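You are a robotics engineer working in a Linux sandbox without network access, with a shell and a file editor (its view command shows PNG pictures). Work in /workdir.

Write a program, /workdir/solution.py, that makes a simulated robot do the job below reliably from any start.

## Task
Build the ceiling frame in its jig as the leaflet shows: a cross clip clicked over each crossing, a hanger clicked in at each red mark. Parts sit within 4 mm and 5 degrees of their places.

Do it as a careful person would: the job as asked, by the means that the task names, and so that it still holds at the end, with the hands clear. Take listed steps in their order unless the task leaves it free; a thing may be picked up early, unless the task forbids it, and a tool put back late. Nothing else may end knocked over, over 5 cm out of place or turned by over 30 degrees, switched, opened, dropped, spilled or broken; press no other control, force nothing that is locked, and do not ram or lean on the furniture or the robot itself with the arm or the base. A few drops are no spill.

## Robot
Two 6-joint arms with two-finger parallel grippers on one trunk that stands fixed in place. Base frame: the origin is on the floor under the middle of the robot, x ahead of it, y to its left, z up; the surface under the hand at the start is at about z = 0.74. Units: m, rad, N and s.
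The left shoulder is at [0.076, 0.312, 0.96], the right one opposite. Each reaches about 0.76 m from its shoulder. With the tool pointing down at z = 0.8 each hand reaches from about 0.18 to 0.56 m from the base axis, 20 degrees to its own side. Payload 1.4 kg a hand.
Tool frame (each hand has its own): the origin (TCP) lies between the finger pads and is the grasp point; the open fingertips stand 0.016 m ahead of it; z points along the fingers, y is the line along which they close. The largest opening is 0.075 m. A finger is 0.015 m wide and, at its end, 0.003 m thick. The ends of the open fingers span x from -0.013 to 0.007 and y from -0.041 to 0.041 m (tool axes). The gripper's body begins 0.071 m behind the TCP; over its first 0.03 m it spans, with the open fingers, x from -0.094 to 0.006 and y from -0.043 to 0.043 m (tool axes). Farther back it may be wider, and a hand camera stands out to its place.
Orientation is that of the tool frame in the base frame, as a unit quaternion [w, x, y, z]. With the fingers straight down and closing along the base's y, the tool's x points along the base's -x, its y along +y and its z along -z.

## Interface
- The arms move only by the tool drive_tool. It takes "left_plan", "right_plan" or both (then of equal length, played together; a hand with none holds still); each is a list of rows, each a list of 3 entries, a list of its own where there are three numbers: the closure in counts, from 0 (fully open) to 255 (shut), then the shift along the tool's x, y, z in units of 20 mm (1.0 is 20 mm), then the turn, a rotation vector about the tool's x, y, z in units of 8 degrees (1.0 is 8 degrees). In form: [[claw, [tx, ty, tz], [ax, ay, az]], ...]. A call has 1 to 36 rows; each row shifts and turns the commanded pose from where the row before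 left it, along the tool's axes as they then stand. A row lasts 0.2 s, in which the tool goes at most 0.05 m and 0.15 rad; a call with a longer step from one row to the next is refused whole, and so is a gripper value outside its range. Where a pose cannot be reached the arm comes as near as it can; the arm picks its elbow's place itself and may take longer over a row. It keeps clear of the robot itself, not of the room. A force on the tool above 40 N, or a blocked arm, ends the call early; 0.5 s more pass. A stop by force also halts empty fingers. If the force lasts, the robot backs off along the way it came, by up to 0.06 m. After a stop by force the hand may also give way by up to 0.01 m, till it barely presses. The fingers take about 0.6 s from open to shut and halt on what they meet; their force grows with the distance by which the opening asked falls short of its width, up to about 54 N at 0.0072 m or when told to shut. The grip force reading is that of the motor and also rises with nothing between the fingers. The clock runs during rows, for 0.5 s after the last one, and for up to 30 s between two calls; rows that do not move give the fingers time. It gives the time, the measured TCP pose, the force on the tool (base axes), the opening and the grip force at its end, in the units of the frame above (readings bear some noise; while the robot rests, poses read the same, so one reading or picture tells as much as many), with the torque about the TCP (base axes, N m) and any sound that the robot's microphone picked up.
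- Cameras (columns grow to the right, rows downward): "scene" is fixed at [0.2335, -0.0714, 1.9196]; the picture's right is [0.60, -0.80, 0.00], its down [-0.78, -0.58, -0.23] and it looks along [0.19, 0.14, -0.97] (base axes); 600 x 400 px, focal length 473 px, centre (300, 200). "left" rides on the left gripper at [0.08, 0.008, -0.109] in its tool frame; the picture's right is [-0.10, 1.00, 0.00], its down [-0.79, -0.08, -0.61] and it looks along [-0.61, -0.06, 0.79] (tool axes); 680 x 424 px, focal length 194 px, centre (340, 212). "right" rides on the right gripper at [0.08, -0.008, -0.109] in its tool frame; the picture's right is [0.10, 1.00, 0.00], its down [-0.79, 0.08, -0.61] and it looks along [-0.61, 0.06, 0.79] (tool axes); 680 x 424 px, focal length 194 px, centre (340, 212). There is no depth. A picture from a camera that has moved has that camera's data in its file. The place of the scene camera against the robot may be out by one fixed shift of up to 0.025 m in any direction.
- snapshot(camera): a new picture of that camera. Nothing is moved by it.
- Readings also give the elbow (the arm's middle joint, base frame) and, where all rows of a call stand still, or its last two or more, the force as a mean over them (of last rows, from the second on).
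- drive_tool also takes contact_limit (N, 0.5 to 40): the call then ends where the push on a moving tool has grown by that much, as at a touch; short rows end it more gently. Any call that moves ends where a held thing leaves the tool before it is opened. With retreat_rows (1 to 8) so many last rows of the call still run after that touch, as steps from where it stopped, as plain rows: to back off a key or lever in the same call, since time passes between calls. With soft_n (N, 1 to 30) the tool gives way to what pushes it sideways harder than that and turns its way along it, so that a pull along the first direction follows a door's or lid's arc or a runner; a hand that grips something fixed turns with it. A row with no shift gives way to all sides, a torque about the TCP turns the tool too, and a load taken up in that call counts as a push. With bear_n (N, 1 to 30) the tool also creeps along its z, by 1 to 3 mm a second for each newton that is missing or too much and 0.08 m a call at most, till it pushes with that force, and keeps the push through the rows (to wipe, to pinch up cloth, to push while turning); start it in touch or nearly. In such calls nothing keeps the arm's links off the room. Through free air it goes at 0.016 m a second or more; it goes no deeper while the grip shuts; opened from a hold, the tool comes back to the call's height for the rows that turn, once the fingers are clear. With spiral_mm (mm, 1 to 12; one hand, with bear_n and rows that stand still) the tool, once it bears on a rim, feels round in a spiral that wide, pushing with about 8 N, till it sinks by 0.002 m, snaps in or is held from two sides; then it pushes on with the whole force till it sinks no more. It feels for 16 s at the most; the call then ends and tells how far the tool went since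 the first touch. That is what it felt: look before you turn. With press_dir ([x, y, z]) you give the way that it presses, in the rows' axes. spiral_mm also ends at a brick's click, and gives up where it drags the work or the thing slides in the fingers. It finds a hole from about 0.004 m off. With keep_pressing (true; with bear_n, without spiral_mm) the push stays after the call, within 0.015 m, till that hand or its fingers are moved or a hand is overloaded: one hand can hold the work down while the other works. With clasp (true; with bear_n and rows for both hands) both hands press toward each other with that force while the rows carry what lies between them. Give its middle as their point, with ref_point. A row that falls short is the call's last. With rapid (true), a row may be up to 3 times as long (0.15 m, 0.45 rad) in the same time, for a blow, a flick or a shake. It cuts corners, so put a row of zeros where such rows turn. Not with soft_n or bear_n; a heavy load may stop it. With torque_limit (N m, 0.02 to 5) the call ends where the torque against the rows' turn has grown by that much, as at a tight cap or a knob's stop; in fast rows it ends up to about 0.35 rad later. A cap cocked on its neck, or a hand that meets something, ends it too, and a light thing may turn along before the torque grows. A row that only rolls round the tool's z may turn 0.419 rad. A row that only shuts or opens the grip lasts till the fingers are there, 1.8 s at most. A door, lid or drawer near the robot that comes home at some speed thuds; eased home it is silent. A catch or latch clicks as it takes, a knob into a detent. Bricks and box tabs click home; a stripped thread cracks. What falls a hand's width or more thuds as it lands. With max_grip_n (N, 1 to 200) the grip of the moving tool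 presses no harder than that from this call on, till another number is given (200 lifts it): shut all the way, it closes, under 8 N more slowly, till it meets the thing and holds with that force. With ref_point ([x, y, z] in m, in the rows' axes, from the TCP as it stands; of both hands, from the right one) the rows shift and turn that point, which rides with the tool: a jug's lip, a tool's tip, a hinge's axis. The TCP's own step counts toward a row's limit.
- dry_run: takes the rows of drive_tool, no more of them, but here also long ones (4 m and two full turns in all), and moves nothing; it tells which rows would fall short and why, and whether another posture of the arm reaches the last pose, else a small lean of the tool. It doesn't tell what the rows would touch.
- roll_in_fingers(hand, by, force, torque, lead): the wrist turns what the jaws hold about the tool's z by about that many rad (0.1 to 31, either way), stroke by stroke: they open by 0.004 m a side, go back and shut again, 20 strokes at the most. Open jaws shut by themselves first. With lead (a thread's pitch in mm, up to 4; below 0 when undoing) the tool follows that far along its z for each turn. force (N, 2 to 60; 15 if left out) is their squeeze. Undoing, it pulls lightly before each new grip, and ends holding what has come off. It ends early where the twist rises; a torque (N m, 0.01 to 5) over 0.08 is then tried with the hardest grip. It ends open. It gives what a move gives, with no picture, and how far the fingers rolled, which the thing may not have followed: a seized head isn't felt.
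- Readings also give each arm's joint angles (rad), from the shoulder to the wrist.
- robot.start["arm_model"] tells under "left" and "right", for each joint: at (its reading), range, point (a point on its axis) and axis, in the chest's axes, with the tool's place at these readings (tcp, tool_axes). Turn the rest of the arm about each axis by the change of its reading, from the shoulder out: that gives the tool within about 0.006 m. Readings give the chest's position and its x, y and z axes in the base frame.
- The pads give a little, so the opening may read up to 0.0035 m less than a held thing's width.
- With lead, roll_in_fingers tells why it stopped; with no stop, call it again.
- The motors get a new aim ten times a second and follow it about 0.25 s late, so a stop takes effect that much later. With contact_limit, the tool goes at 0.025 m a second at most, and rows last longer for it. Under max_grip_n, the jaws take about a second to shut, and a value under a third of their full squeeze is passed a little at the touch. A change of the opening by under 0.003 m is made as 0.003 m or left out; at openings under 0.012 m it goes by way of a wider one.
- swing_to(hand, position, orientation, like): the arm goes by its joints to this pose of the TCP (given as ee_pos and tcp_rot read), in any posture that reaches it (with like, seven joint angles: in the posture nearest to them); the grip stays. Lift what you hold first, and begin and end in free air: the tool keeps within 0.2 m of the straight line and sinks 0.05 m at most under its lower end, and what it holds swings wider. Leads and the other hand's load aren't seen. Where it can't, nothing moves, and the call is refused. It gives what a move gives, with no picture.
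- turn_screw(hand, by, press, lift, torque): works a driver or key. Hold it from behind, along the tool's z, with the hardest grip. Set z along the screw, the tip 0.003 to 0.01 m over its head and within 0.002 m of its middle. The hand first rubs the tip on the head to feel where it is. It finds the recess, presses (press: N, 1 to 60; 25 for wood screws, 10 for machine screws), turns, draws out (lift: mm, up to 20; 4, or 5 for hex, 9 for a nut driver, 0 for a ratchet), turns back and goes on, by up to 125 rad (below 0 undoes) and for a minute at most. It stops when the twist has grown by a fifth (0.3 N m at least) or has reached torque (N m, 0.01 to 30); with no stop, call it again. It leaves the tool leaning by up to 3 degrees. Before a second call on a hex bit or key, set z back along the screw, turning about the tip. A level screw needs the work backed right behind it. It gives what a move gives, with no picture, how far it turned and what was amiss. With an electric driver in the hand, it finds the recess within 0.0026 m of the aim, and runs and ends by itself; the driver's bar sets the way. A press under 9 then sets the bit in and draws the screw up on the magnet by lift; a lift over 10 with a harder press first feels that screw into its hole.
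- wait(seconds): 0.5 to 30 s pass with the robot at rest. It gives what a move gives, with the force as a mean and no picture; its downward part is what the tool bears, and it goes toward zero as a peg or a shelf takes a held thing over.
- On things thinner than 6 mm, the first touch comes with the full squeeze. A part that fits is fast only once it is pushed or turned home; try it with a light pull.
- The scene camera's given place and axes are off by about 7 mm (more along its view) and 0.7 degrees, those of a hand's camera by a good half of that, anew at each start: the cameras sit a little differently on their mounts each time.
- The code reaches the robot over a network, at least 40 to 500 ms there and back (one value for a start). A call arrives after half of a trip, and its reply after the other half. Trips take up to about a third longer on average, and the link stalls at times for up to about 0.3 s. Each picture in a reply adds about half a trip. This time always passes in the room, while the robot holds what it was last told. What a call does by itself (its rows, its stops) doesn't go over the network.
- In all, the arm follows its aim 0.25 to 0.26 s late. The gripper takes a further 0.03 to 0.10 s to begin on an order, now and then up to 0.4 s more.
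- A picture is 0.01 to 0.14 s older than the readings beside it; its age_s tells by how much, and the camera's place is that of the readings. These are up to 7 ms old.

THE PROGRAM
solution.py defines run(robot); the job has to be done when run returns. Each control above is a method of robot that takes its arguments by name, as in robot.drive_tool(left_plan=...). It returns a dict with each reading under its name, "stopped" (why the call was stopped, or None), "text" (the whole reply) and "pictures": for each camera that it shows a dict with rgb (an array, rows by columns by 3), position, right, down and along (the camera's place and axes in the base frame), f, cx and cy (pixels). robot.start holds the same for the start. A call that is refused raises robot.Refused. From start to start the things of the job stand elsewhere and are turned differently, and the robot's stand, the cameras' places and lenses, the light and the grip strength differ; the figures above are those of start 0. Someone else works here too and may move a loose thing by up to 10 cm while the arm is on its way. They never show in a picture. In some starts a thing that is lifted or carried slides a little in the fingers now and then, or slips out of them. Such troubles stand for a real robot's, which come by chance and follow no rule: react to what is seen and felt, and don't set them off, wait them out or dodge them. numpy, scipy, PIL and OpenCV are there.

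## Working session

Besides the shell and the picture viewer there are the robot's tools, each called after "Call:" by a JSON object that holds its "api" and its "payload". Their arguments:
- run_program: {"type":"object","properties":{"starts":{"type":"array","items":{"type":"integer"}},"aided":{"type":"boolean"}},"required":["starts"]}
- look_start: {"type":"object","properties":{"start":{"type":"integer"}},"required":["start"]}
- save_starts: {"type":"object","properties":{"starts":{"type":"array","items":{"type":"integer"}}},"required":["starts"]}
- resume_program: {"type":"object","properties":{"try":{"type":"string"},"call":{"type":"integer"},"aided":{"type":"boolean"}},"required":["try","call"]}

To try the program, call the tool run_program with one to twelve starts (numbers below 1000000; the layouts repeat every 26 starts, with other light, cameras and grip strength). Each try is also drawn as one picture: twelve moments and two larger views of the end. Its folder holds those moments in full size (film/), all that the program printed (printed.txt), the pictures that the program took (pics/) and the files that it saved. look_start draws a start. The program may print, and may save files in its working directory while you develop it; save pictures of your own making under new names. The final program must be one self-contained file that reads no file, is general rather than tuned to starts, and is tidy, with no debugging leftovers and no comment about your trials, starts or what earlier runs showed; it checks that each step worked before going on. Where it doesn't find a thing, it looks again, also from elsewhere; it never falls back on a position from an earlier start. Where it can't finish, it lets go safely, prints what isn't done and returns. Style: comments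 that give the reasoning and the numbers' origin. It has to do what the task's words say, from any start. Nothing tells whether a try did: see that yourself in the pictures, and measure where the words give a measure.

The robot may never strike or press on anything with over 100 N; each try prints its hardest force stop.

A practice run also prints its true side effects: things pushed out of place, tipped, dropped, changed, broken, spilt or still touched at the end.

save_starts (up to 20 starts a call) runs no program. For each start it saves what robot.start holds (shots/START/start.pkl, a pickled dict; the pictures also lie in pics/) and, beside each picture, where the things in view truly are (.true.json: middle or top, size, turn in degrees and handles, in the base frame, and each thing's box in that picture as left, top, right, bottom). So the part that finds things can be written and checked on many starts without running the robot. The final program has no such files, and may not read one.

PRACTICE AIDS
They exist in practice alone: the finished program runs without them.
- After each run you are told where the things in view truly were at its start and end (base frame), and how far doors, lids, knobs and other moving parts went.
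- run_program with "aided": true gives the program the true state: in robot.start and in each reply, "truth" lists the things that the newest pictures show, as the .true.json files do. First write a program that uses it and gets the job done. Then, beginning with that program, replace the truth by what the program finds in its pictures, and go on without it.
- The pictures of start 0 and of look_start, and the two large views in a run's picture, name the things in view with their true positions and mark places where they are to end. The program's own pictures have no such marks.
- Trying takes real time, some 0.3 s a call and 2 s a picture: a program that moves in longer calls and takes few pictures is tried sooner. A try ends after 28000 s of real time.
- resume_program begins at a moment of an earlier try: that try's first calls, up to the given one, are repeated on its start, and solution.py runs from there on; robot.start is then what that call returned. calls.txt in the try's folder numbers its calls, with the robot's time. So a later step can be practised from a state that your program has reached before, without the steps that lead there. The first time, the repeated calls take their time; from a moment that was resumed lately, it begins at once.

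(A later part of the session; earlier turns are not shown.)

```bash
cd /workdir && sed -n 268,326p src/h_job.py; cat src/b_models.py | sed -n 90,162p
```

```text
        if not arrived or not max(EMPTY, kind.firm[grip] * (width - 10 * MM)) < arm.opening < width + 4 * MM:
            log("   opening", arm.opening, width, arrived)  #DEV
            arm.set_opening(self.best_opening(arm.tool, width))
            arm.line(backed(arm.tool, depth + 15 * MM))
            raise Trouble(f"the fingers did not close on a {kind.shape.name}")
        self.held, self.grasp = part, kind.squared(inv(part.pose) @ arm.tool, arm.opening)
        self.grip = kind.unlike(self.grasp).argmin()
        self.link.snapped = False
        arm.line(raised(arm.tool, LIFT))
        self.sight_held(self.observe(), 2, 3)

    def release(self):
        arm, part = self.arm, self.held
        part.pose = arm.tool @ inv(self.grasp)
        opening, self.held = self.best_opening(arm.tool, arm.opening), None
        arm.set_opening(opening)
        arm.line(backed(arm.tool, part.kind.depths[self.grip] + 20 * MM))

    def work(self, place, moves, forces):
        """Takes the held part through poses near a place (nudges in that place's axes), one in each
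        row, and pushes it with these forces."""
        arm = self.arm
        aims = arm.bearing(place @ nudge(np.eye(4), moves) @ self.grasp, inv(self.grasp)[:3, 3], forces)
        arm.play(np.r_[arm.paced(aims[:1], 0.008 + 0.0005 * norm(forces[0])), aims[1:]])

    def press(self, place, force):
        """Under a hard push the robot may give up its aim unasked. The force then reads far too low."""
        self.work(place, np.zeros((1, 6)), [-force * UP])
        if force >= 15 and self.arm.reading("force")[2] < force / 2:
            self.arm.aim = self.arm.read_joints

    def put_down(self, place):
        arm, part, grasp = self.arm, self.held, self.grasp
        self.travel(raised(place @ grasp, 20 * MM), run_up=True)
        self.sight_held(self.observe(), 3, 4)
        if not within_limits(arm.backward(place @ self.grasp), 0) or (place @ (grasp - self.grasp))[2, 3] > 5 * MM:
            raise Trouble(f"a {part.kind.shape.name} has slid in the fingers")
        arm.settle(raised(place @ self.grasp, 8 * MM), 2 * MM, 1)
        self.press(place, 1.5)
        self.press(arm.tool @ inv(self.grasp), 0)
        self.release()
        part.lay(Ground(self.bodies(part)).drop(part.kind.shape, place[None])[0])
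        if self.sight_part(self.observe(), part, 3, 3) is False:
            raise Lost(part)

    def let_go(self):
        """The last resort: lowers the held part where it is, until it or the hand is about to touch."""
        arm, bodies = self.arm, self.bodies(self.held)
        tools = raised(arm.tool, -np.arange(0, 0.4, 2 * MM)[:, None])
        load = carry(tools @ inv(self.grasp), self.held.kind.shape.points)
        free = np.minimum(hand_room(arm, arm.backward(tools), arm.opening, bodies), room(load, 0, bodies))
        arm.line(tools[np.argmax(free < 3 * MM)], 0.01)
        self.release()

    def rake(self, part, plan):
        """Draws a part under the shut fingertips to where it can be grasped."""
        found = plan.rake(part, self.bodies(part))
        if found is None:
            raise Trouble(f"a {part.kind.shape.name} is out of reach")
    Few edges run across it, and only they tell its place lengthwise, so they count more."""
    boxes = [((-half, -23.5, 0), (half, 23.5, 1)), ((-half, 22.5, 0), (half, 23.5, 18)),
             ((-half, 18.3, 17), (half, 23.5, 18))]
    edges = {1: [((-half, y, z), (half, y, z)) for y, z in ((23.5, 18), (18.3, 18), (23.5, 0), (8, 1.3))],
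             2: [((half, 23.5, 0), (half, 23.5, 18))],
             5: [((half, -23.5, 1), (half, 23.5, 1)), ((half, 18.3, 18), (half, 23.5, 18))]}
    if mark is None:
        return Shape(name, boxes, 3, edges, (GREY, [(x, y, 1) for x in range(10, half, 25) for y in (0, 14)]))
    # The tabs on the floor beside each red mark, and the ends of the marks on the lips.
    edges[2] += [((mark + x, -5, z), (mark + x, 5, z)) for x, z in ((-22.5, 6), (-16.5, 1), (16.5, 1), (22.5, 6))]
    edges[15] = [((mark + x, 18.3, 18), (mark + x, 23.5, 18)) for x in (-15.3, 15.3)]
    return Shape(name, boxes, 3, edges, (RED, [(mark + x, 21, 18) for x in (-10, 0, 10)]))


PLATE = 11.6                      # top of the jig's plate
PITCH, GAUGE, MARK = 125, 60, 62.5  # short slots at y = 0, +-125; long at x = +-60; red marks at +-62.5
RAIL_BOXES = [
    ((121.1, -164.5, PLATE), (136.7, 164.5, 21.3)),
    ((GAUGE - 36.9, 170.9, PLATE), (GAUGE + 36.9, 186.4, 39.7)),
    *[((100.4, y + s * 25.2, PLATE), (121.1, y + s * 37.6, 21.3)) for y in (0, PITCH) for s in (-1, 1)],
    *[((GAUGE + s * 24.5, 155.9, PLATE), (GAUGE + s * 36.9, 170.9, 39.7)) for s in (-1, 1)]]
JIG = Shape("jig", [((-139.8, -189.2, 0), (139.8, 189.2, PLATE)), *RAIL_BOXES], 5)
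RAILS = Shape("the jig without the middle of its plate",
              [((125, -189.2, 0), (139.8, 189.2, PLATE)), ((-139.8, 175, 0), (139.8, 189.2, PLATE)), *RAIL_BOXES], 50)
SHORT = channel("short channel", 120)
LONG = channel("long channel", 170, MARK)
# A U of sheet metal with a rib on top. The bends are round, so the top looks a little small.
CLIP = Shape("clip", [((-25, -17.6, 27.7), (25, 17.6, 28.6)), ((24.6, -17.9, 0), (24.8, 17.9, 27.7)),
                      ((-15.5, -3.6, 28.6), (15.5, 3.6, 29.6))], 2,
             {1: [((-25, 17.6, 28.6), (25, 17.6, 28.6)), ((25, -17.6, 28.6), (25, 17.6, 28.6)),
                  ((24.7, 18, 0), (24.7, 18, 27)), ((24.7, -18, 0), (24.7, 18, 0))],
              0.3: [((-15.5, 3.6, 29), (15.5, 3.6, 29)), ((15.5, -3.6, 29), (15.5, 3.6, 29))]},
             (GOLD, [*[(x, y, 28) for x in (6, 18) for y in (0, 11)], *[(24.7, 9, z) for z in (8, 20)]]))
HANGER = Shape("hanger", [((-16, -18, 0), (16, 18, 21)), ((-7, -6, 21), (7, 6, 105))], 2.5,
               paint=(GREY, [(9, 10, 10), *[(0, 0, z) for z in range(35, 100, 15)]]))
# The leaflet's board, with z out of its face and x up along it. It leans back by 30 degrees.
LEAFLET = Shape("leaflet", [((-150, -210, -60), (150, 210, 0))], 6,
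                {1: [((-150, 210, 0), (150, 210, 0)), ((150, -210, 0), (150, 210, 0))]})
LEAFLET_ON_FOOT = pose(R=about(1, -60 * DEG)) @ pose((0.15, 0, 0))
# The beam that carries the arms and their two posts, with the 25 mm that the robot itself keeps
# from them. The origin lies between the shoulders.
TRUNK = Shape("trunk", [((-100, -520, -190), (100, 520, -85)), ((-65, 235, -105), (65, 365, 40))], 100)
PARKED_ARM = Shape("parked arm", [((-130, -160, -200), (130, 160, 200))], 100)

# A finger, in the tool frame; y counts outward from its pad. Its front face lies at x = 6.5.
FINGER_OUTER = np.array([(6.5, -0.1, 15), (6.5, 2.7, 6), (6.5, 4.3, -4), (6.5, 6.7, -16),
                         (6.5, 14.4, -34), (6.5, 21, -50)])
FINGER_BACK = np.array([(-2, 0, 15), (-13, 0, 6), (-24, 0, -10), (-37, 0, -30)])
FINGER_END = np.array([(6.5, 0.5, 10.8), (6.5, 2.5, 10.8)])
# The same as two convex pieces, a millimetre too large, for what a finger hides.
FINGER_PLANES = [ConvexHull(np.array(corners) * MM).equations for corners in (
    [(7.5, 0, 13), (7.5, 3.5, 13), (-3, 0, 17), (-3, 3, 17), (-15, 0, 6), (-30, 0, -16),
     (7.5, 0, -16), (7.5, 8, -16)],
    [(7.5, 0, -16), (7.5, 8, -16), (-30, 0, -16), (7.5, 0, -65), (7.5, 28, -65), (-70, 0, -65)])]
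# The outline of the gripper's body as the hand's camera sees it.
BODY_HALF = np.array([(6, 66, -63), (6, 60, -75), (6, 40, -86), (6, 33, -130)]) * MM
BODY_OUTLINE = np.r_[BODY_HALF, BODY_HALF[::-1] * (1, -1, 1)]


def on_fingers(points_mm, opening):
    """Points given for one finger, placed on both."""
    P = np.asarray(points_mm) * MM + (0, opening / 2, 0)
    return np.concatenate([P, P * (1, -1, 1)])


class Fingers:
    """The outline of both fingers as the hand's camera sees it."""
    name, colour = "fingers", None

    def __init__(self, opening):
        pairs = [*zip(FINGER_OUTER, FINGER_OUTER[1:]), *zip(FINGER_BACK, FINGER_BACK[1:]), *[FINGER_END] * 3]
        self.points, self.directions = sample(on_fingers(pairs, opening), 2 * MM)
        self.weights = np.ones(len(self.points))
```

```bash
cd /workdir && cat src/g_plan.py
```

```text
# ---------------------------------------------------------------------------------------------
# Which hand takes which part how, and where it is set down in between if it needs a new grip.
# ---------------------------------------------------------------------------------------------

PAD = np.array([-1, 0, 7.5]) * MM  # the spot of the pads that is laid on a part, 8 mm from the tip
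FINGERTIP = np.array([0, 0, 15.5]) * MM
LIFT = 35 * MM                     # a part is first lifted straight up by this much
REGRIP = 1.5                       # cost of setting a part down, against that of awkward grips
CRAMPED = (0.6, 0.3 * MM)          # the least reserve and margin (see hold_costs) for seating a part
TWINS = pose(R=about(2, [0, math.pi]))   # every part looks the same after half a turn
SIDES = np.r_[np.eye(3), -np.eye(3)]


def backed(tools, distance):
    """Tool poses drawn back along the fingers."""
    return tools @ pose(-np.multiply.outer(distance, UP))


def lean(tools):
    return np.arccos(np.clip(-tools[..., 2, 2], -1, 1))


def grips_around(size, axis, spot, cost, askew=0):
    """Grips across the x or y axis of a piece of this size, from all round a spot (mm); askew
    turns them about z. A grip is the tool's axes, the pads' spot, the width and a cost."""
    width = size[axis] * math.cos(askew * DEG) + min(size[1 - axis], 25) * abs(math.sin(askew * DEG))
    return [(about(2, askew * DEG) @ about(axis, turn * DEG) @ tool_axes(yaw), spot, width, cost)
            for yaw in ((90, -90), (0, 180))[axis] for turn in np.arange(0, 360, 15 if askew else 7.5)]


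def grips_from_afar(size, uprights):
    """Grips for a block of this size (mm, from z = 0 up) that lies at the end of the arm's reach,
    with one of the given axes up. There the hand must lean far and point away from its shoulder,
    so it takes the block askew and near the top, with the tips 8 mm past the near corners."""
    grips = []
    for up, ahead in [(up, ahead) for up in uprights for ahead in SIDES if not up @ ahead]:
        frame = np.c_[ahead, np.cross(up, ahead), up]
        length, width, height = size @ np.abs(frame)
        for askew in np.array([-42, -28, -14, 0, 14, 28, 42]) * DEG:
            axes, cos, sin = frame @ about(2, askew), math.cos(askew), abs(math.sin(askew))
            corner = (length * cos - width * sin) / 2
            spot = UP * size[2] / 2 + axes @ (1 - corner, 0, height / 2 - 2.5)
            grips += [(axes @ tool_axes(0, pitch), spot, width * cos + length * sin, 1 + 2 * sin)
                      for pitch in (35, 45, 53, 60) if corner > 0]
    return grips


class Kind:
    """A sort of part: its shape, the ways to hold it and the ways it can lie on a flat top."""

    def __init__(self, shape, faces, firm, loose, rests, steepest, rims, snaps):
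        """faces: the pairs of faces that it is gripped by, as axis, width and middle (mm). The firm
        grips are fit for seating the part; the loose ones, on edges or askew, serve only to fetch
        it. steepest: the tool's largest lean at the seat. rims: see Job.pass_rim."""
        self.shape, self.steepest, self.rims, self.snaps = shape, steepest * DEG, rims, snaps
        self.faces = [(axis, width * MM, middle * MM) for axis, width, middle in faces]
        self.rests = []
        for turn in np.multiply(rests, DEG):
            T = pose(-rot(turn) @ shape.middle, rot(turn))
            self.rests.append(raised(T, -carry(T, shape.points)[:, 2].min()))
        R, spots, widths, costs = map(np.array, zip(*firm, *loose))
        grasps, widths = pose(spots * MM - R @ PAD, R), widths * MM             # tool in part frame
        own = [(shape, np.eye(4))]
        hand = hand_balls(grasps, widths + 8 * MM)
        over_table = np.array([[room(carry(rest @ turn, hand), HAND_RADII, [], floor=0) > 1.5 * MM
                                for rest in self.rests] for turn in TWINS])
        keep = (room(hand, HAND_RADII, own, floor=-1) > 1.5 * MM) & over_table.any((0, 1))
        self.grasps, self.widths, self.costs = grasps[keep], widths[keep], costs[keep]
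        self.firm, self.on_rest = np.nonzero(keep)[0] < len(firm), over_table[0][:, keep]
        # How far the hand must draw back until even the shut fingers would be clear of the part.
        ways = np.arange(10, 100, 5) * MM
        touch = [room(hand_balls(backed(self.grasps, way), 0), HAND_RADII, own, floor=-1) < 2 * MM for way in ways]
        self.depths = (ways[:, None] * touch).max(0) + 5 * MM

    def unlike(self, grasp):
        """How much each grasp differs from this one: 1 for 30 mm or 25 degrees."""
        return norm(gap(self.grasps, grasp) / np.repeat([30 * MM, 25 * DEG], 3))

    def squared(self, grasp, opening):
        """The pads draw a part square and into their middle. The opening, which reads 0.8 mm
        small, shows whether they have, and which faces they hold."""
        axis, width, middle = min(self.faces, key=lambda face: abs(face[1] - 0.8 * MM - opening))
        if abs(width - 0.8 * MM - opening) > max(1.3 * MM, 0.06 * width) or abs(grasp[axis, 1]) < 0.5:
            return grasp
        turn = np.cross(grasp[:3, 1], np.eye(3)[axis] * math.copysign(1, grasp[axis, 1]))
        R = rot(turn / np.sinc(math.asin(min(1, norm(turn))) / math.pi)) @ grasp[:3, :3]
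        spot = carry(grasp, PAD[None])[0]
        spot[axis] = middle
        return pose(spot - R @ PAD, R)

    def lying(self, T):
        """The pose T made to lie squarely on the table or the jig's plate, if it does so within 5 mm."""
        shape = self.shape
        for rest in [rest @ turn for rest in self.rests for turn in TWINS]:
            tilt = np.cross(T[:3, :3] @ rest[2, :3], UP)
            level = nudge(T @ pose(shape.middle), np.r_[0, 0, 0, tilt]) @ pose(-shape.middle)
            for top in (TABLE, TABLE + PLATE * MM):
                level = raised(level, top - carry(level, shape.points)[:, 2].min())
                if level[2, :3] @ rest[2, :3] > 0.999 and norm(carry(level - T, shape.points)).max() < 5 * MM:
                    return level
        return None


class Rim:
    """A narrow place on a part's way in: its height over the seat, how far off-centre the part
    comes down in x and y, how much lower its leading edge is then held (all in mm), how far it
    is twisted (degrees) and how hard it is pushed over (N)."""

    def __init__(self, height, reach, dip, twist, push):
        self.height, self.reach, self.dip = height * MM, np.multiply(reach, MM), np.multiply(dip, MM)
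        self.twist, self.push = twist * DEG, push


def channel_kind(shape):
    size = (2 * shape.hi[0] / MM, 47)
    grips = [grip for x in range(-100, 101, 20) for grip in grips_around(size, 1, (x, 0, 11.5), (x / 70) ** 2)]
    return Kind(shape, [(1, 47, 0)], grips, [], [(0, 0, 0)], 45, [Rim(10, (3, 3), (4, 3), 1.2, 0.7)], snaps=False)


def clip_kind():
    """A clip goes on over the long channel's lips first, and then between those of the short one."""
    size = np.array([52, 36, 28.6])
    firm = [(0, (0, 0, 21), 0), *[(0, (0, y, z), 1) for y, z in ((9, 15), (-9, 15), (0, 9))]]
    loose = [(1, (0, 0, 26.5), 0.3), *[(1, (x, 0, z), 1) for x in (-23, 23) for z in (8, 16)],
             *[(axis, (0, 0, z), 0.8, askew) for axis, z in ((0, 21), (1, 26.5)) for askew in (-15, 15)]]
    firm, loose = ([grip for spec in specs for grip in grips_around(size, *spec)] for specs in (firm, loose))
    return Kind(CLIP, [(0, 52, 0), (1, 36, 0), (2, 28.6, 14.3)], firm, loose + grips_from_afar(size, SIDES),
                [(0, 0, 0), (90, 0, 0), (0, 90, 0), (180, 0, 0)], 35,
                [Rim(27.7, (2.5, 0), (-5, 0), 2.5, 3), Rim(9.7, (0, 2.5), (0, 2.5), 1.5, 1.5)], snaps=True)


def hanger_kind():
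    """A hanger is seated by its stem. Lying, it rests on the edge of its foot and on the stem's
    end. It goes in between the lips first, and then between the two tabs on the channel's floor."""
    firm = [(axis, (o * axis, o * (1 - axis), z), abs(o) / 30 + (z - 55) ** 2 / 4000)
            for axis in (0, 1) for o in (-3, 0, 3) for z in (45, 60, 75, 90)]
    loose = [(axis, (o * axis, o * (1 - axis), z), 0.5 + abs(askew) / 40, askew)
             for axis in (0, 1) for o in (-3, 3) for z in (38, 65) for askew in (-35, -20, 20, 35)]
    firm, loose = ([grip for spec in specs for grip in grips_around((15, 12), *spec)] for specs in (firm, loose))
    by_foot = grips_from_afar(np.array([32, 36, 21]), SIDES[[0, 1, 3, 4]])
    return Kind(HANGER, [(0, 15, 0), (1, 12, 0), (0, 32, 0), (1, 36, 0), (2, 21, 10.5)], firm, loose + by_foot,
                [(0, 0, 0), (0, 96, 0), (98, 0, 0)], 25,
                [Rim(16.7, (0, 2.5), (0, 3), 2.5, 1.5), Rim(5, (2.5, 0), (2, 0), 0.5, 0.7)], snaps=True)


SHORTS, LONGS, CLIPS, HANGERS = channel_kind(SHORT), channel_kind(LONG), clip_kind(), hanger_kind()
# Only its ends tell where along a short channel the fingers are. The gripper's body hides the far
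# one; the one under the camera is in the picture if it is less than 0.1 m from the fingers.
SHORTS.costs += 1.5 * (SHORT.hi[0] - SHORTS.grasps[:, 0, 3] * np.sign(SHORTS.grasps[:, 0, 0]) > 0.09)


class Part:
    def __init__(self, kind, T):
        self.kind = kind
        self.seat = None          # the seat that it has been put in
        self.tried = np.zeros((2, len(kind.grasps)))   # by arm: extra cost of grasps like those used before
        self.lay(T)

    def lay(self, T):
        """Takes T as the pose, made level if the part lies on a flat top."""
        level = None if self.seat is not None else self.kind.lying(T)
        self.pose, self.level = (T, False) if level is None else (level, True)

    @property
    def body(self):
        return self.kind.shape, self.pose

    @property
    def middle(self):
        return carry(self.pose, self.kind.shape.middle[None])[0]


def strain(arm, tools, reserve=1.0):
    """How awkward tool poses are for an arm; infinite if it can't take them."""
    q = arm.backward(tools)
    cost = (lean(tools) / (60 * DEG)) ** 2 + 4 * np.maximum(1.1 - q[..., 2], 0) ** 2
    cost += np.maximum(np.abs(q[..., 5]) - 1.5, 0) + np.maximum(np.abs(q[..., 3:5]).max(-1) - 1.1, 0)
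    return np.where(within_limits(q, reserve) & (lean(tools) < 91 * DEG), cost, np.inf)


def hold_costs(arm, tools, widths, depths, bodies, reserve=1.0, margin=1.5 * MM):
    """The same, given that the open hand must fit in, draw back and lift among these bodies.
    With a reserve under 1 it may come nearer to the joints' limits."""
    cost = strain(arm, tools, reserve)
    widths, depths = np.broadcast_to(widths, cost.shape), np.broadcast_to(depths, cost.shape)
    for stop in (tools, raised(tools, LIFT), backed(tools, depths / 2), backed(tools, depths + 10 * MM)):
        ok = np.isfinite(cost)
        if ok.any():
            q = arm.backward(stop[ok])
            free = hand_room(arm, q, widths[ok] + 8 * MM, bodies)
            fits = within_limits(q, reserve / 2) & (free > margin)
            cost[ok] += np.where(fits, np.maximum(1 - free / (3.5 * MM), 0) * 0.3, np.inf)
    return cost


def seat_costs(arm, kind, seats, grasps, widths, depths, bodies, reserve=1.0, margin=1.5 * MM):
    """For each grasp, the cost of the best seat and that seat's pose."""
    poses = np.array([S @ turn for S in seats for turn in TWINS])
    slant = lean(poses[:, None] @ grasps)
    cost = np.full(slant.shape, np.inf)
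    for k, S in enumerate(poses):
        ok = slant[k] < kind.steepest + (1 - reserve) * 10 * DEG
        cost[k, ok] = hold_costs(arm, S @ grasps[ok], widths[ok], depths[ok], bodies, reserve, margin)
    # Working a part in tilts it, which takes the wrist up to 25 mm farther out: the elbow must allow that.
    elbow = arm.backward(poses[:, None] @ grasps)[..., 2]
    cost += 0.7 * (slant / kind.steepest) ** 2 + 8 * np.maximum(1.1 - elbow, 0) ** 2
    return cost.min(0), poses[cost.argmin(0)]


class Plan:
    """The cheapest way to get one part of a kind into one of some seats.

    Every grasp of every arm has a cost to go: that of seating the part with it, or of setting
    the part down somewhere and going on from there with a new grasp, up to four times."""

    def __init__(self, arms, jig, kind, seats, bodies):
        self.arms, self.jig, self.kind, self.seats, self.bodies = arms, jig, kind, seats, bodies
        for limits in ((), CRAMPED):
            self.finish = np.array([seat_costs(arm, kind, seats, kind.grasps, kind.widths, kind.depths, bodies,
                                               *limits)[0] for arm in arms]) + np.where(kind.firm, 0, np.inf)
            if np.isfinite(self.finish).any():
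                break
        self.places = None

    def picks(self, T, bodies, *limits):
        """Per arm and grasp, the cost of taking a part that lies at T."""
        kind = self.kind
        return np.array([hold_costs(arm, T @ kind.grasps, kind.widths, kind.depths, bodies, *limits)
                         for arm in self.arms])

    def find_places(self):
        """Draws free places on the table and on the jig's plate. Until a place comes into
        question, its costs leave out the neighbours and have a flat surcharge instead."""
        kind, count = self.kind, 4000
        rest = RNG.integers(1 - len(kind.rests), len(kind.rests), count).clip(0)
        xy = RNG.uniform((-0.13, -0.5), (0.25, 0.5), (count, 2))
        z = (np.abs(xy) < JIG.hi[:2]).all(1) * PLATE * MM
        yaws = RNG.uniform(0, 2 * math.pi, count)
        places = self.jig @ pose(np.c_[xy, z], about(2, yaws)) @ np.array(kind.rests)[rest]
        P = carry(places, kind.shape.sparse(60))
        free = room(P, 0, [(RAILS if shape is JIG else shape, T) for shape, T in self.bodies], floor=-1)
        # The table's near edge lies 0.17 m before the jig's middle. Close to it, a part that topples may fall.
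        inside = carry(inv(self.jig), P)[..., 0].min(1) + 0.17
        ok = np.nonzero((free > 15 * MM) & (inside > 20 * MM))[0][:700]
        self.places, self.tops, self.checked = places[ok], TABLE + z[ok], np.zeros(len(ok), bool)
        self.tolls = REGRIP + 0.5 * (1 - free[ok] / 0.04) + np.maximum(1 - inside[ok] / 0.08, 0)
        self.holds = np.full((len(ok), *self.finish.shape), np.inf, np.float32)
        for k, usable in enumerate(kind.on_rest[rest[ok]]):
            self.holds[k][:, usable] = [strain(arm, self.places[k] @ kind.grasps[usable]) + 0.3 for arm in self.arms]

    def solve(self, first):
        """first(to_go, onward) gives a cost and the place where its way first stops, if it does.
        The places on that way are checked, until the best way has only checked ones."""
        if self.places is None:
            self.find_places()
        for turn in range(101):
            if turn == 100:       # enough: make do with the places that are checked
                self.holds[~self.checked], self.checked[:] = np.inf, True
            to_go = self.finish + self.kind.costs
            for _ in range(4):
                onward = (self.holds + to_go.astype(np.float32)).min((1, 2)) + self.tolls
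                via = self.holds + onward[:, None, None].astype(np.float32)
                to_go = np.minimum(self.finish, via.min(0)) + self.kind.costs
            result, k = first(to_go, onward, via)
            for _ in range(4):
                if k is None or not self.checked[k]:
                    break
                arm, grasp = np.unravel_index((self.holds[k] + to_go).argmin(), to_go.shape)
                k = self.next_place(via, arm, grasp)
            if k is None or self.checked[k]:
                return result
            self.holds[k] = np.maximum(self.holds[k] - 0.3, self.picks(self.places[k], self.bodies))
            self.checked[k] = True

    def next_place(self, via, arm, grasp):
        k = via[:, arm, grasp].argmin()
        return k if via[k, arm, grasp] < self.finish[arm, grasp] else None

    def choose(self, parts, bodies_without, *limits):
        """The part to take next, with the indices of the arm and the grasp; None if there is none.
        The limits are those of hold_costs."""
        starts = np.array([self.picks(part.pose, bodies_without(part), *limits) + part.tried for part in parts])
        if np.isinf(starts).all():
            return None

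        def first(to_go, onward=None, via=None):
            total = starts + to_go
            part, arm, grasp = np.unravel_index(total.argmin(), total.shape)
            if np.isinf(total.min()):
                return None, None
            return (parts[part], arm, grasp), None if via is None else self.next_place(via, arm, grasp)

        direct = self.finish + self.kind.costs
        return first(direct)[0] if (starts + direct).min() < REGRIP + 1 else self.solve(first)

    def destination(self, arm, grasp, index, may_seat=True):
        """Where a part goes that is held much as with the kind's grasp of this index: its pose
        there, and whether that is a seat. None if there is no such place."""
        kind, one = self.kind, slice(index, index + 1)
        (cost,), (seat,) = seat_costs(arm, kind, self.seats, grasp[None], kind.widths[one], kind.depths[one],
                                      self.bodies, *CRAMPED)
        cost += 0 if may_seat and kind.firm[index] else np.inf
        if cost < REGRIP + 1:
            return seat, True
        if self.places is None:
            self.find_places()
        # If the part has slid so that the fingers stand out under it, it is let go from that much higher.
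        places = np.concatenate([self.places @ turn for turn in TWINS])
        tips = (carry(places @ grasp, on_fingers(FINGER_BALLS[:, :3], kind.widths[index] + 8 * MM))[..., 2]
                - HAND_RADII[:-len(BODY_BALLS)]).min(1)
        fall = np.maximum(np.tile(self.tops, 2) + 1.5 * MM - tips, 0)
        places[:, 2, 3] += fall
        puts = hold_costs(arm, places @ grasp, kind.widths[one], kind.depths[one], self.bodies, 0.7, 0)
        puts += fall / (2 * MM)

        def first(to_go, onward, via):
            total = puts + np.tile(np.minimum(onward, 30), 2)   # a dead end is still better than none
            k = total.argmin()
            if total[k] < cost:
                return (places[k], False), k % len(onward)
            return (seat, True) if np.isfinite(cost) else None, None

        return self.solve(first)

    def pulls(self, part, bodies):
        """Free ways in which a part can be drawn over the table, and how bad a place each ends in."""
        pulls = about(2, RNG.uniform(0, 2 * math.pi, 200))[..., 0] * RNG.uniform(0.03, 0.16, (200, 1))
        P = carry(part.pose, self.kind.shape.sparse(60))
        free = np.min([room(P + share * pulls[:, None], 0, bodies, floor=-1) for share in np.linspace(0.2, 1, 9)], 0)
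        ends = part.middle + np.r_[[(0, 0, 0)], pulls]
        far = np.min([norm((ends - arm.true_foot)[:, :2]) for arm in self.arms], 0)
        ok = (free > 5 * MM) & (far[1:] < max(0.6, far[0] - 0.015)) & (ends[1:, 0] > min(0.32, ends[0, 0]))
        stuck = [np.isinf(self.picks(pose(pull) @ part.pose, bodies)).all() for pull in pulls[ok]]
        return pulls[ok], (30 * np.maximum(far[1:] - 0.55, 0) - free / 0.04)[ok] + np.multiply(stuck, 3)

    def rake(self, part, bodies):
        """For a part that no grasp takes: an arm, the pose in which its shut fingertips press on
        the part, and a pull. The shut hand can lie over on its side, and so reaches farther."""
        P = carry(part.pose, self.kind.shape.points)
        spots = on_top(part.body, P[RNG.integers(len(P), size=(200, 2))].mean(1))
        spots = spots[spots[:, 2] > TABLE]
        beside = [on_top(part.body, spots + 5 * MM * side)[:, 2] for side in SIDES[[0, 1, 3, 4]]]
        on_edge = np.min(beside, 0) < spots[:, 2] - 2.5 * MM
        # The table's friction is about 0.95: the push comes down that much times its height ahead
        # of the fingers. If that is outside the part's footprint, it tips over instead of sliding.
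        around = about(2, np.arange(0, 360, 15) * DEG)[..., 0].T
        footprint = (P[P[:, 2] < P[:, 2].min() + 3 * MM] @ around).max(0)
        leads = 0.95 * (spots[:, 2:] - P[:, 2].min())
        pulls, worth = self.pulls(part, bodies)
        best = (np.inf, None)
        for arm in self.arms:
            k, tools, costs = presses(arm, part, spots, bodies)
            for pull, cost in zip(pulls, worth) if len(k) else ():
                overhang = ((spots + leads * pull / norm(pull)) @ around - footprint).max(1)
                cost = cost + costs + (3 * on_edge + 10 * np.clip(overhang / (6 * MM) + 0.5, 0, 1))[k]
                for share in (0.5, 1):
                    cost += hold_costs(arm, pose(share * pull) @ tools, -8 * MM, 10 * MM, bodies, 0.4, 0) / 4
                if cost.min() < best[0]:
                    best = (cost.min(), (arm, tools[cost.argmin()], pull))
        return best[1]


def on_top(body, points):
    """Where these points meet a body, or else the table, if they come straight down."""
    plumb = points[:, None] * (1, 1, 0) + np.outer(np.linspace(TABLE + 0.15, TABLE, 301), UP)
    met = body[0].distance(carry(inv(body[1]), plumb)) < 0.5 * MM
    met[:, -1] = True
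    return plumb[np.arange(len(points)), met.argmax(1)]


def presses(arm, part, spots, bodies):
    """Some poses in which the shut fingertips touch a part at one of these spots: the index of
    the spot, the tool's pose and a cost for each."""
    count, (x, y, _) = 20000, part.middle - arm.true_foot
    R = tool_axes(RNG.normal(math.atan2(y, x) / DEG, 25, count), 75 * np.sqrt(RNG.random(count)))
    R = R @ about(2, RNG.uniform(-110, 110, count) * DEG)
    tips = carry(pose(R=R), on_fingers(FINGER_BALLS[FINGER_BALLS[:, 2] > 5, :3], 0)) - 1.5 * MM * UP
    k = RNG.integers(len(spots), size=count)
    tools = pose(spots[k] - tips[np.arange(count), tips[..., 2].argmin(1)], R)
    ok = np.nonzero(np.isfinite(strain(arm, tools, 0.4)))[0][:3000]
    ok = ok[room(hand_balls(raised(tools[ok], 2 * MM), 0), HAND_RADII, [part.body], floor=-1) > 0]
    costs = hold_costs(arm, tools[ok], -8 * MM, 10 * MM, bodies, 0.4, 0)
    fit = np.nonzero(np.isfinite(costs))[0][:300]
    return k[ok[fit]], tools[ok[fit]], costs[fit]


def seat_at(x, y, z, yaw):
    return pose(np.array([x, y, z]) * MM, about(2, yaw * DEG))


# The leaflet's steps 2 to 6, with the seats in the jig's frame. The far hangers go in first:
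# standing, they would be in the hand's way.
STEPS = [(SHORTS, [seat_at(0, y, PLATE, 0) for y in (-PITCH, 0, PITCH)]),
         (LONGS, [seat_at(x, 0, PLATE + 18, 90) for x in (-GAUGE, GAUGE)]),
         *[(CLIPS, [seat_at(x, y, PLATE + 36 - 27.7, 0) for y in (-PITCH, 0, PITCH)]) for x in (-GAUGE, GAUGE)],
         *[(HANGERS, [seat_at(x, y, PLATE + 19.3, 90) for y in (-MARK, MARK)]) for x in (GAUGE, -GAUGE)]]
```

```bash
cd /workdir && cat dev/lg.sh; ls runs | tail -30; cat dev/hooks.py | head -70
```

```text
#!/bin/bash
# lg.sh RUN from to [pattern to drop]  : compact log between call numbers
awk -v a=$2 -v b=$3 '{ if (match($0,/(#|call |\[)[0-9]+[] ]/)) { s=substr($0,RSTART,RLENGTH); gsub(/[^0-9]/,"",s); if ($0 ~ /^ *#|^==|^>>>|rim|light|^   F |^   \[/) n=s+0 } if (n>=a && n<=b) print }' /workdir/runs/$1/dev.txt | grep -v "^   [a-z]* \?[a-z]* 0\.[0-9][0-9] 0\.[0-9][0-9] " | grep -v "${4:-observe jig}" | sed -e 's/  */ /g' -e 's/\[ /[/g' -e 's/ \]/]/g' -e 's/real .*MB)//' -e 's/channel//' -e 's/sight_//' | cut -c1-170
019_start42
019_start53
019_start54
019_start57
019_start58
019_start62
019_start73
020_start37
021_start29
021_start30
021_start33
021_start35
021_start52
021_start63
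021_start68
021_start72
021_start88
021_start99
022_start38
022_start39
022_start40
022_start41
022_start60
022_start72
022_start78
022_start79
022_start80
022_start83
022_start84
022_start98
# ================= development hooks =================
import os as _os, sys as _sys, pickle as _pk, time as _time, json as _json, traceback as _tb, resource as _res
np.set_printoptions(precision=2,suppress=True,linewidth=170)
_START=int(_os.getcwd().split('start')[-1].split('_')[0].split('-')[0]) if 'start' in _os.getcwd() else -1
_KINDS={'s':SHORTS,'l':LONGS,'c':CLIPS,'h':HANGERS}
_LOG=open('dev.txt','w'); _print=print
def log(*a): _print(*a,file=_LOG,flush=True)
def print(*a,**k): log('>>> [%d]'%(SPY.n if SPY else 0),*a); _print(*a,flush=True)
class Spy:
    def __init__(s,robot,n0=0):
        s.r=robot; s.start=robot.start; s.n=n0; s.f=open('log.pkl','wb'); s.t0=_time.time(); s.last=robot.start; s.wait_=0; s.truth=None
    def rec(s,*a): _pk.dump(a,s.f); s.f.flush()
    def __getattr__(s,name):
        fn=getattr(s.r,name)
        if name=='Refused': return fn
        def call(**kw):
            t=_time.time(); o=fn(**kw); s.n+=1; s.wait_+=_time.time()-t
            if name!='snapshot': s.last=o
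            s.truth=o.get('truth') or s.truth
            s.rec('call',s.n,name,kw,{k:v for k,v in o.items() if k!='pictures'})
            if name!='snapshot':
                extra=[l for l in o.get('text','').split('\n') if not l.startswith(('t:','left_','right_','chest','left joints','right joints','truth','stops so far'))]
                if extra: log('   [%d]'%s.n,' | '.join(extra)[:250])
            return o
        return call
SPY=None
_look=Arm.look
def _look2(self):
    pic=_look(self); pic.id=SPY.n
    SPY.rec('pic',pic.id,self.hand,cv2.imencode('.png',pic.rgb)[1],pic.tool,pic.mount,pic.opening,self.read_joints); del pic.rgb; return pic
Arm.look=_look2
_locate=locate
def locate(pic,shape,expected,doubt,others=(),*a,**k):
    m=_locate(pic,shape,expected,doubt,others,*a,**k); who=_sys._getframe(1).f_code.co_name
    if SPY and hasattr(pic,'id') and who not in('find_jig','verify','<listcomp>'):
        SPY.rec('fit',pic.id,shape.name,pic.tool,expected,doubt,[(s.name,T) for s,T in others],m.pose,m.score,m.seen,m.odd,who)
        e=gap(m.pose,expected)
        if m.seen: log('      #%d %s %s sc %.2f seen %.2f odd %.1f'%(pic.id,who,shape.name,m.score,m.seen,m.odd),np.round(e[:3]*1000,1),np.round(e[3:]/DEG,1))
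    return m
def mark(job,tag):
    st=dict(n=SPY.n,surveys=job.surveys,jig=job.jig,leaflet=job.leaflet,parts=[dict(p.__dict__,kind=p.kind.shape.name[0]) for p in job.parts],grasp=job.grasp,grip=job.grip,arm=job.arms.index(job.arm),
            held=job.parts.index(job.held) if job.held else None,arms=[{k:v for k,v in a.__dict__.items() if k!='link'} for a in job.arms])
    _pk.dump(st,open('ck%d.pkl'%SPY.n,'wb'))
    log('== call %d t %.0f real %.0f (calls %.0f cpu %.0f, %d MB): %s, seated %d/%d'%(SPY.n,SPY.last['t'],_time.time()-SPY.t0,SPY.wait_,_time.process_time(),_res.getrusage(0).ru_maxrss/1024,tag,sum(p.seat is not None for p in job.parts),len(job.parts)))
    if tag in('surveyed','found again') and SPY.truth:
        try: log('   truth err',[(p.kind.shape.name[0],round(1000*min(norm(np.array(t['centre'])-p.middle) for t in SPY.truth))) for p in job.parts])
        except Exception: pass
def restore(job,path):
    st=_pk.load(open(path,'rb')); job.jig,job.leaflet,job.grasp,job.grip=st['jig'],st['leaflet'],st['grasp'],st['grip']; job.parts=[]; job.surveys=st['surveys']; job.arm=job.arms[st['arm']]
    for d in st['parts']:
        p=Part(_KINDS[d['kind']],d['pose']); p.__dict__.update(d,kind=p.kind); job.parts.append(p)
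    job.held=None if st['held'] is None else job.parts[st['held']]
    for a,d in zip(job.arms,st['arms']): a.__dict__.update(d)
    SPY.n=st['n']
_Job=Job; CK=[None]
def Job(robot):
    global SPY
    SPY=Spy(robot); job=_Job(SPY)
    if CK[0]: restore(job,'/workdir/runs/'+CK[0])
    return job
def status(job,seat,tag):
    a=job.arm; T=a.tool@inv(job.grasp); e=gap(T,seat); F=np.array(a.reading('force')); M=np.array(a.reading('torque'))+np.cross(a.tool[:3,3]-T[:3,3],[0,0,F[2]])
    log('  ',tag,'[%d]'%SPY.n,np.round(e[:3]*1000,1),np.round(e[3:]/DEG,1),'F',F,'M',np.round(M,2),a.opening); return e
_run=run
def run(robot):
    try: _run(robot)
    except BaseException: log(_tb.format_exc()); raise
_drive=Link.move
def _drive2(self,call,**arguments):
    if SPY and (SPY.n>CAP[0] or _time.time()-SPY.t0>CAP[1]): raise SystemExit('dev cap')
```

```bash
cd /workdir && grep -n "rim\|aim \[\|picking clip\|^to \|Trouble\|seen \[" runs/022_start98/dev.txt | sed -e 's/  */ /g' -e 's/\[ /[/g' | cut -c1-150 | awk -F: '$1>0' | grep -n "" | sed -n 60,150p | cut -d: -f3-
```

```text
 aim [0.8 -0.4 -0.8 0.2 0.1 0.5] worst 1.1 1.0 seat [-1.5 1.3]
 rim 28 [439] [-1. 2.8 11.3] [0.1 0.9 -0. ] F [-0.8 2. -1.1] M [-0.02 -0.01 0. ] 0.0512
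 rim 10 [440] [1.2 -2.2 0.7] [-0.1 -0.3 -0.2] F [0.5 -1.4 2.9] M [-0.03 -0.01 0.05] 0.0512
 seen [1.6 -1.9 1.5 -0.1 -0.1 -0.7] 2.8 1.6
picking clip right [0.621, -0.184, 0.755] lean 35 [25. 0. 26.] 36
to stopover [59. -338. 0.] up 1.0 lean 36
picking clip right [0.466, -0.387, 0.755] lean 0 [0. 0. 21.] 52
to seat [60. -125. 20.] up 1.0 lean 1
 aim [-2.8 -0.4 3.1 1.2 0.2 -0.2] worst 2.9 3.6 seat [0. 0.2]
 aim [0.7 -0.7 -1.1 -0.1 0.3 -0.6] worst 1.2 1.3 seat [-0.8 0.2]
 rim 28 [481] [0.4 0.8 12.9] [0. -0.2 -0.2] F [-0.2 -1.1 0.2] M [-0.04 -0.02 -0.01] 0.0512
 rim 10 [482] [1.5 -1.2 2.4] [-0.8 -0.5 -0.1] F [0.6 0. 3. ] M [0.06 -0.03 0.03] 0.0512
 seen [1.5 0.7 2.1 0.9 -1.1 0.3] 1.8 2.9
picking clip right [0.627, -0.11, 0.755] lean 38 [23. 0. 16.] 36
to stopover [-69. 266. 0.] up 1.0 lean 37
picking clip left [0.368, 0.22, 0.755] lean 22 [0. 0. 21.] 52
to seat [60. 0. 20.] up 1.0 lean 22
 aim [-3.6 -0.2 6. -1.4 -1.8 0.4] worst 3.8 7.2 seat [0.1 0.4]
 aim [-2.8 2. -4.6 1.3 1.1 -0.2] worst 3.5 5.5 seat [0.5 0.1]
 aim [1.9 -1.1 0.9 0.1 0.3 -0.2] worst 2.3 1.1 seat [0. 0.3]
 aim [-0.4 -0.1 -2.5 0.3 0.2 0. ] worst 0.5 2.7 seat [0.1 0.6]
 rim 28 [532] [7.8 2.3 17.9] [0.1 -1.6 -0. ] F [-1.2 0.9 -0.3] M [-0.03 -0.02 0.05] 0.0512
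 rim 10 [533] [8.5 1.2 11.6] [-0.7 -1.2 0.3] F [-0.7 1.8 3.3] M [-0.09 0.03 -0.01] 0.0512
 seen [8.7 0.5 11.2 -1.2 -1.2 0.3] 8.9 12.1
 aim [0.7 -5. 3.6 -7.2 -0.1 0.4] worst 5.3 6.0 seat [0. 0.3]
>>> [538] Trouble: a clip has slid in the fingers
to stopover [35. 282. 0.] up 1.0 lean 14
picking clip left [0.471, 0.23, 0.755] lean 22 [0. 0. 21.] 52
to seat [60. 0. 20.] up 1.0 lean 21
 aim [-3.7 0.8 3.6 -0.1 -0.5 0.5] worst 4.0 3.8 seat [0. 0.4]
 aim [-1. 2.5 -3.9 0.2 0.3 0.6] worst 3.0 4.1 seat [-0.2 0.4]
 aim [1. 1. 0.6 0.2 -0. -0.2] worst 1.5 0.7 seat [-0.2 0.4]
 rim 28 [568] [8.1 2.4 14.2] [0.2 -1.2 0.1] F [-0.8 0.5 -0.3] M [0.02 -0.06 -0.01] 0.0512
 rim 10 [569] [8.1 1. 9.9] [-1. -0.9 1. ] F [0.4 0.2 3.2] M [-0.04 0.1 0. ] 0.0512
 seen [7.3 0.6 8.7 -0.7 -0.1 1.2] 7.8 9.0
 rim 10 [572] [8.1 -4.4 9.7] [-1.2 -1.4 0.2] F [-0.9 1.1 3.2] M [-0.04 0.07 0.03] 0.0512
 seen [9.3 -3.2 10. -1.3 -1.1 0. ] 9.8 10.9
 aim [3.3 -0.9 2.8 -0.2 -1.7 0.7] worst 3.7 3.6 seat [0. 0.4]
 aim [-2. -0.3 -0.1 -0.1 0.2 -0.3] worst 2.1 0.2 seat [0. 0.5]
 aim [-0. -0.8 2.8 -0.1 -0.1 -0.1] worst 0.9 2.9 seat [0. 0.5]
 rim 28 [584] [7.8 2.4 15.2] [0.5 -0.9 -0.2] F [2.1 -1.2 0.5] M [0. -0.02 -0.01] 0.0512
 rim 10 [585] [9.2 -3.3 11.1] [-1.1 -1.4 -0.1] F [-1.4 1.1 4. ] M [-0.02 0.08 0. ] 0.0512
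 seen [7.9 -3.8 10.4 -1.2 -0.6 -0.4] 9.0 11.0
 aim [2.6 0. 2. 0.1 -1.1 1.5] worst 3.2 2.6 seat [0. 0.6]
 aim [-1.1 1.6 -5.2 -0.4 0.6 -0.3] worst 2.1 5.6 seat [-0.7 0.4]
 aim [1.2 -3.4 6.6 -4. -0.4 -0.3] worst 3.8 8.2 seat [0. 0.3]
 aim [-3.3 3.6 -0.3 4. -0. -0.7] worst 5.3 1.6 seat [-0.5 0.5]
 rim 28 [600] [6.4 2.5 15. ] [0.4 -1.4 -0.2] F [-1.3 1.4 -0.8] M [-0.03 -0.06 0.01] 0.0512
 rim 10 [601] [7.2 1.2 10.6] [-0.6 -0.9 0.4] F [-1.6 1.1 3.2] M [-0.06 0.08 0. ] 0.0512
 seen [11. 2. 12.3 -0.4 -0.4 0.9] 11.6 12.6
 aim [-4.1 -2.1 -2.1 -0.2 -0.3 -0.3] worst 4.7 2.3 seat [0. 0.7]
 aim [0. -1.4 0.8 -0.2 -0.2 -0.2] worst 1.5 0.9 seat [0. 0.5]
 rim 28 [609] [8.2 3.2 16. ] [0.8 -1. -0.2] F [-1. 1. -0.8] M [0.02 -0.04 0.02] 0.0512
 rim 10 [610] [8.3 2.4 11.8] [-1. -0.7 0.5] F [-0.3 0.8 4.4] M [0. 0.13 0.01] 0.0512
 seen [10.5 3.7 12.4 -1. -0.7 1.1] 11.7 13.0
>>> [614] Trouble: a clip does not go in
to stopover [-101. 279. 0.] up 1.0 lean 21
picking clip left [0.334, 0.236, 0.755] lean 23 [0. -9. 15.] 52
to seat [60. 0. 20.] up 1.0 lean 21
 aim [-1.8 1. 6.6 -0.2 -0.2 -0.4] worst 2.2 6.7 seat [0. 0.1]
 aim [0.4 0.1 -4.9 -0.2 0.3 -0.2] worst 0.5 5.1 seat [-0.8 0.1]
 aim [1.3 0.8 0. 0.7 -0. -0.1] worst 1.6 0.3 seat [-0.9 0.2]
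 rim 28 [650] [8. 1.9 14.5] [0.4 -1.7 -0.2] F [-1.4 0.2 0. ] M [-0.05 -0.08 0. ] 0.051
 rim 10 [651] [8.5 1.9 9.6] [-0.7 -1. 0.4] F [-1.3 2.2 2.3] M [-0.01 0.07 0. ] 0.051
 seen [8.1 1.4 9.4 -1.3 -0.1 0.7] 8.4 9.9
 aim [0.6 -0.1 -1.4 0.2 -0.8 0. ] worst 0.6 1.8 seat [-1.1 0.3]
 rim 28 [657] [1.4 3.6 14.5] [1.1 -0.2 -0.1] F [-0.5 0.2 -0.2] M [-0.02 -0.01 0.01] 0.051
 rim 10 [658] [0.9 0.8 1. ] [-0.1 0.8 -0. ] F [-0.7 0. 1.7] M [-0.02 -0.01 0. ] 0.051
 seen [1.3 1.1 0.2 -0.2 1.1 -0.1] 1.8 0.8
to stopover [24. -302. 0.] up 1.0 lean 45
to seat [60. -62. 31.] up 1.0 lean 13
 aim [-3.3 0.1 1.7 0.2 -0.4 0.3] worst 3.4 1.9 seat [0.5 -0.9]
 aim [-1.5 0.8 -0.6 0.1 -0. -0.4] worst 1.8 0.7 seat [0.6 -1. ]
 rim 17 [698] [-1. -0.9 4.5] [-0.7 0.6 0.1] F [-1.5 -0.2 -0.2] M [-0.02 0.01 -0.02] 0.014
 rim 5 [699] [-1. -0.2 3.7] [0. 0.3 0.3] F [-2.1 -0.1 3.9] M [-0.01 -0.05 -0.04] 0.014
 seen [-1.1 -0.1 3.3 0.3 -0.7 0.9] 1.4 3.6
 rim 5 [708] [0.3 0.1 3.9] [-0.6 -0.3 0.2] F [-1.9 -0.3 3.3] M [-0.02 0.02 -0.01] 0.014
 seen [-0.4 1.2 3.6 -0.4 -0.7 0.5] 1.5 3.9
 aim [1.3 -2.1 0.5 -0.1 1.4 -0.1] worst 2.5 1.0 seat [-0.3 0.2]
 aim [0.6 -0.5 2.2 0. -0. 0.4] worst 0.9 2.2 seat [-0.3 -0.1]
 rim 17 [722] [-0.6 -0.2 3. ] [-0.8 0. -0.1] F [1.7 1. 1.2] M [-0.03 -0.03 0.01] 0.014
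 rim 5 [723] [0.7 -1.6 2.7] [-0.9 -0.2 0. ] F [0. -1.4 3.3] M [-0.01 -0.03 0. ] 0.014
 seen [0.5 -0.7 3. -0.7 -1.6 0.5] 1.0 3.7
 rim 5 [732] [-0.1 0.7 3.2] [-0.1 -0.1 0.4] F [-3.3 -1.8 4.6] M [0.02 -0.06 0. ] 0.014
 seen [0.2 -0.4 3.3 0.1 -0.5 0.3] 0.6 3.5
 aim [0. -0.2 -2.3 -0.1 0.5 -0.4] worst 0.4 2.5 seat [-0.2 -0.4]
 rim 17 [744] [-0.6 -0.3 3.7] [-0.7 0.1 -0.2] F [0.2 0.1 0.7] M [-0.02 0.01 -0.01] 0.014
 rim 5 [745] [-0.5 -0.5 3.1] [-0.1 0.1 0.1] F [-1.9 -0.7 1.9] M [0.01 -0.04 -0.01] 0.014
 seen [-0.9 0.4 3.6 -0. -0.2 0.4] 1.1 3.6
to stopover [-112. 265. 0.] up 1.0 lean 77
to seat [60. 62. 31.] up 1.0 lean 14
```

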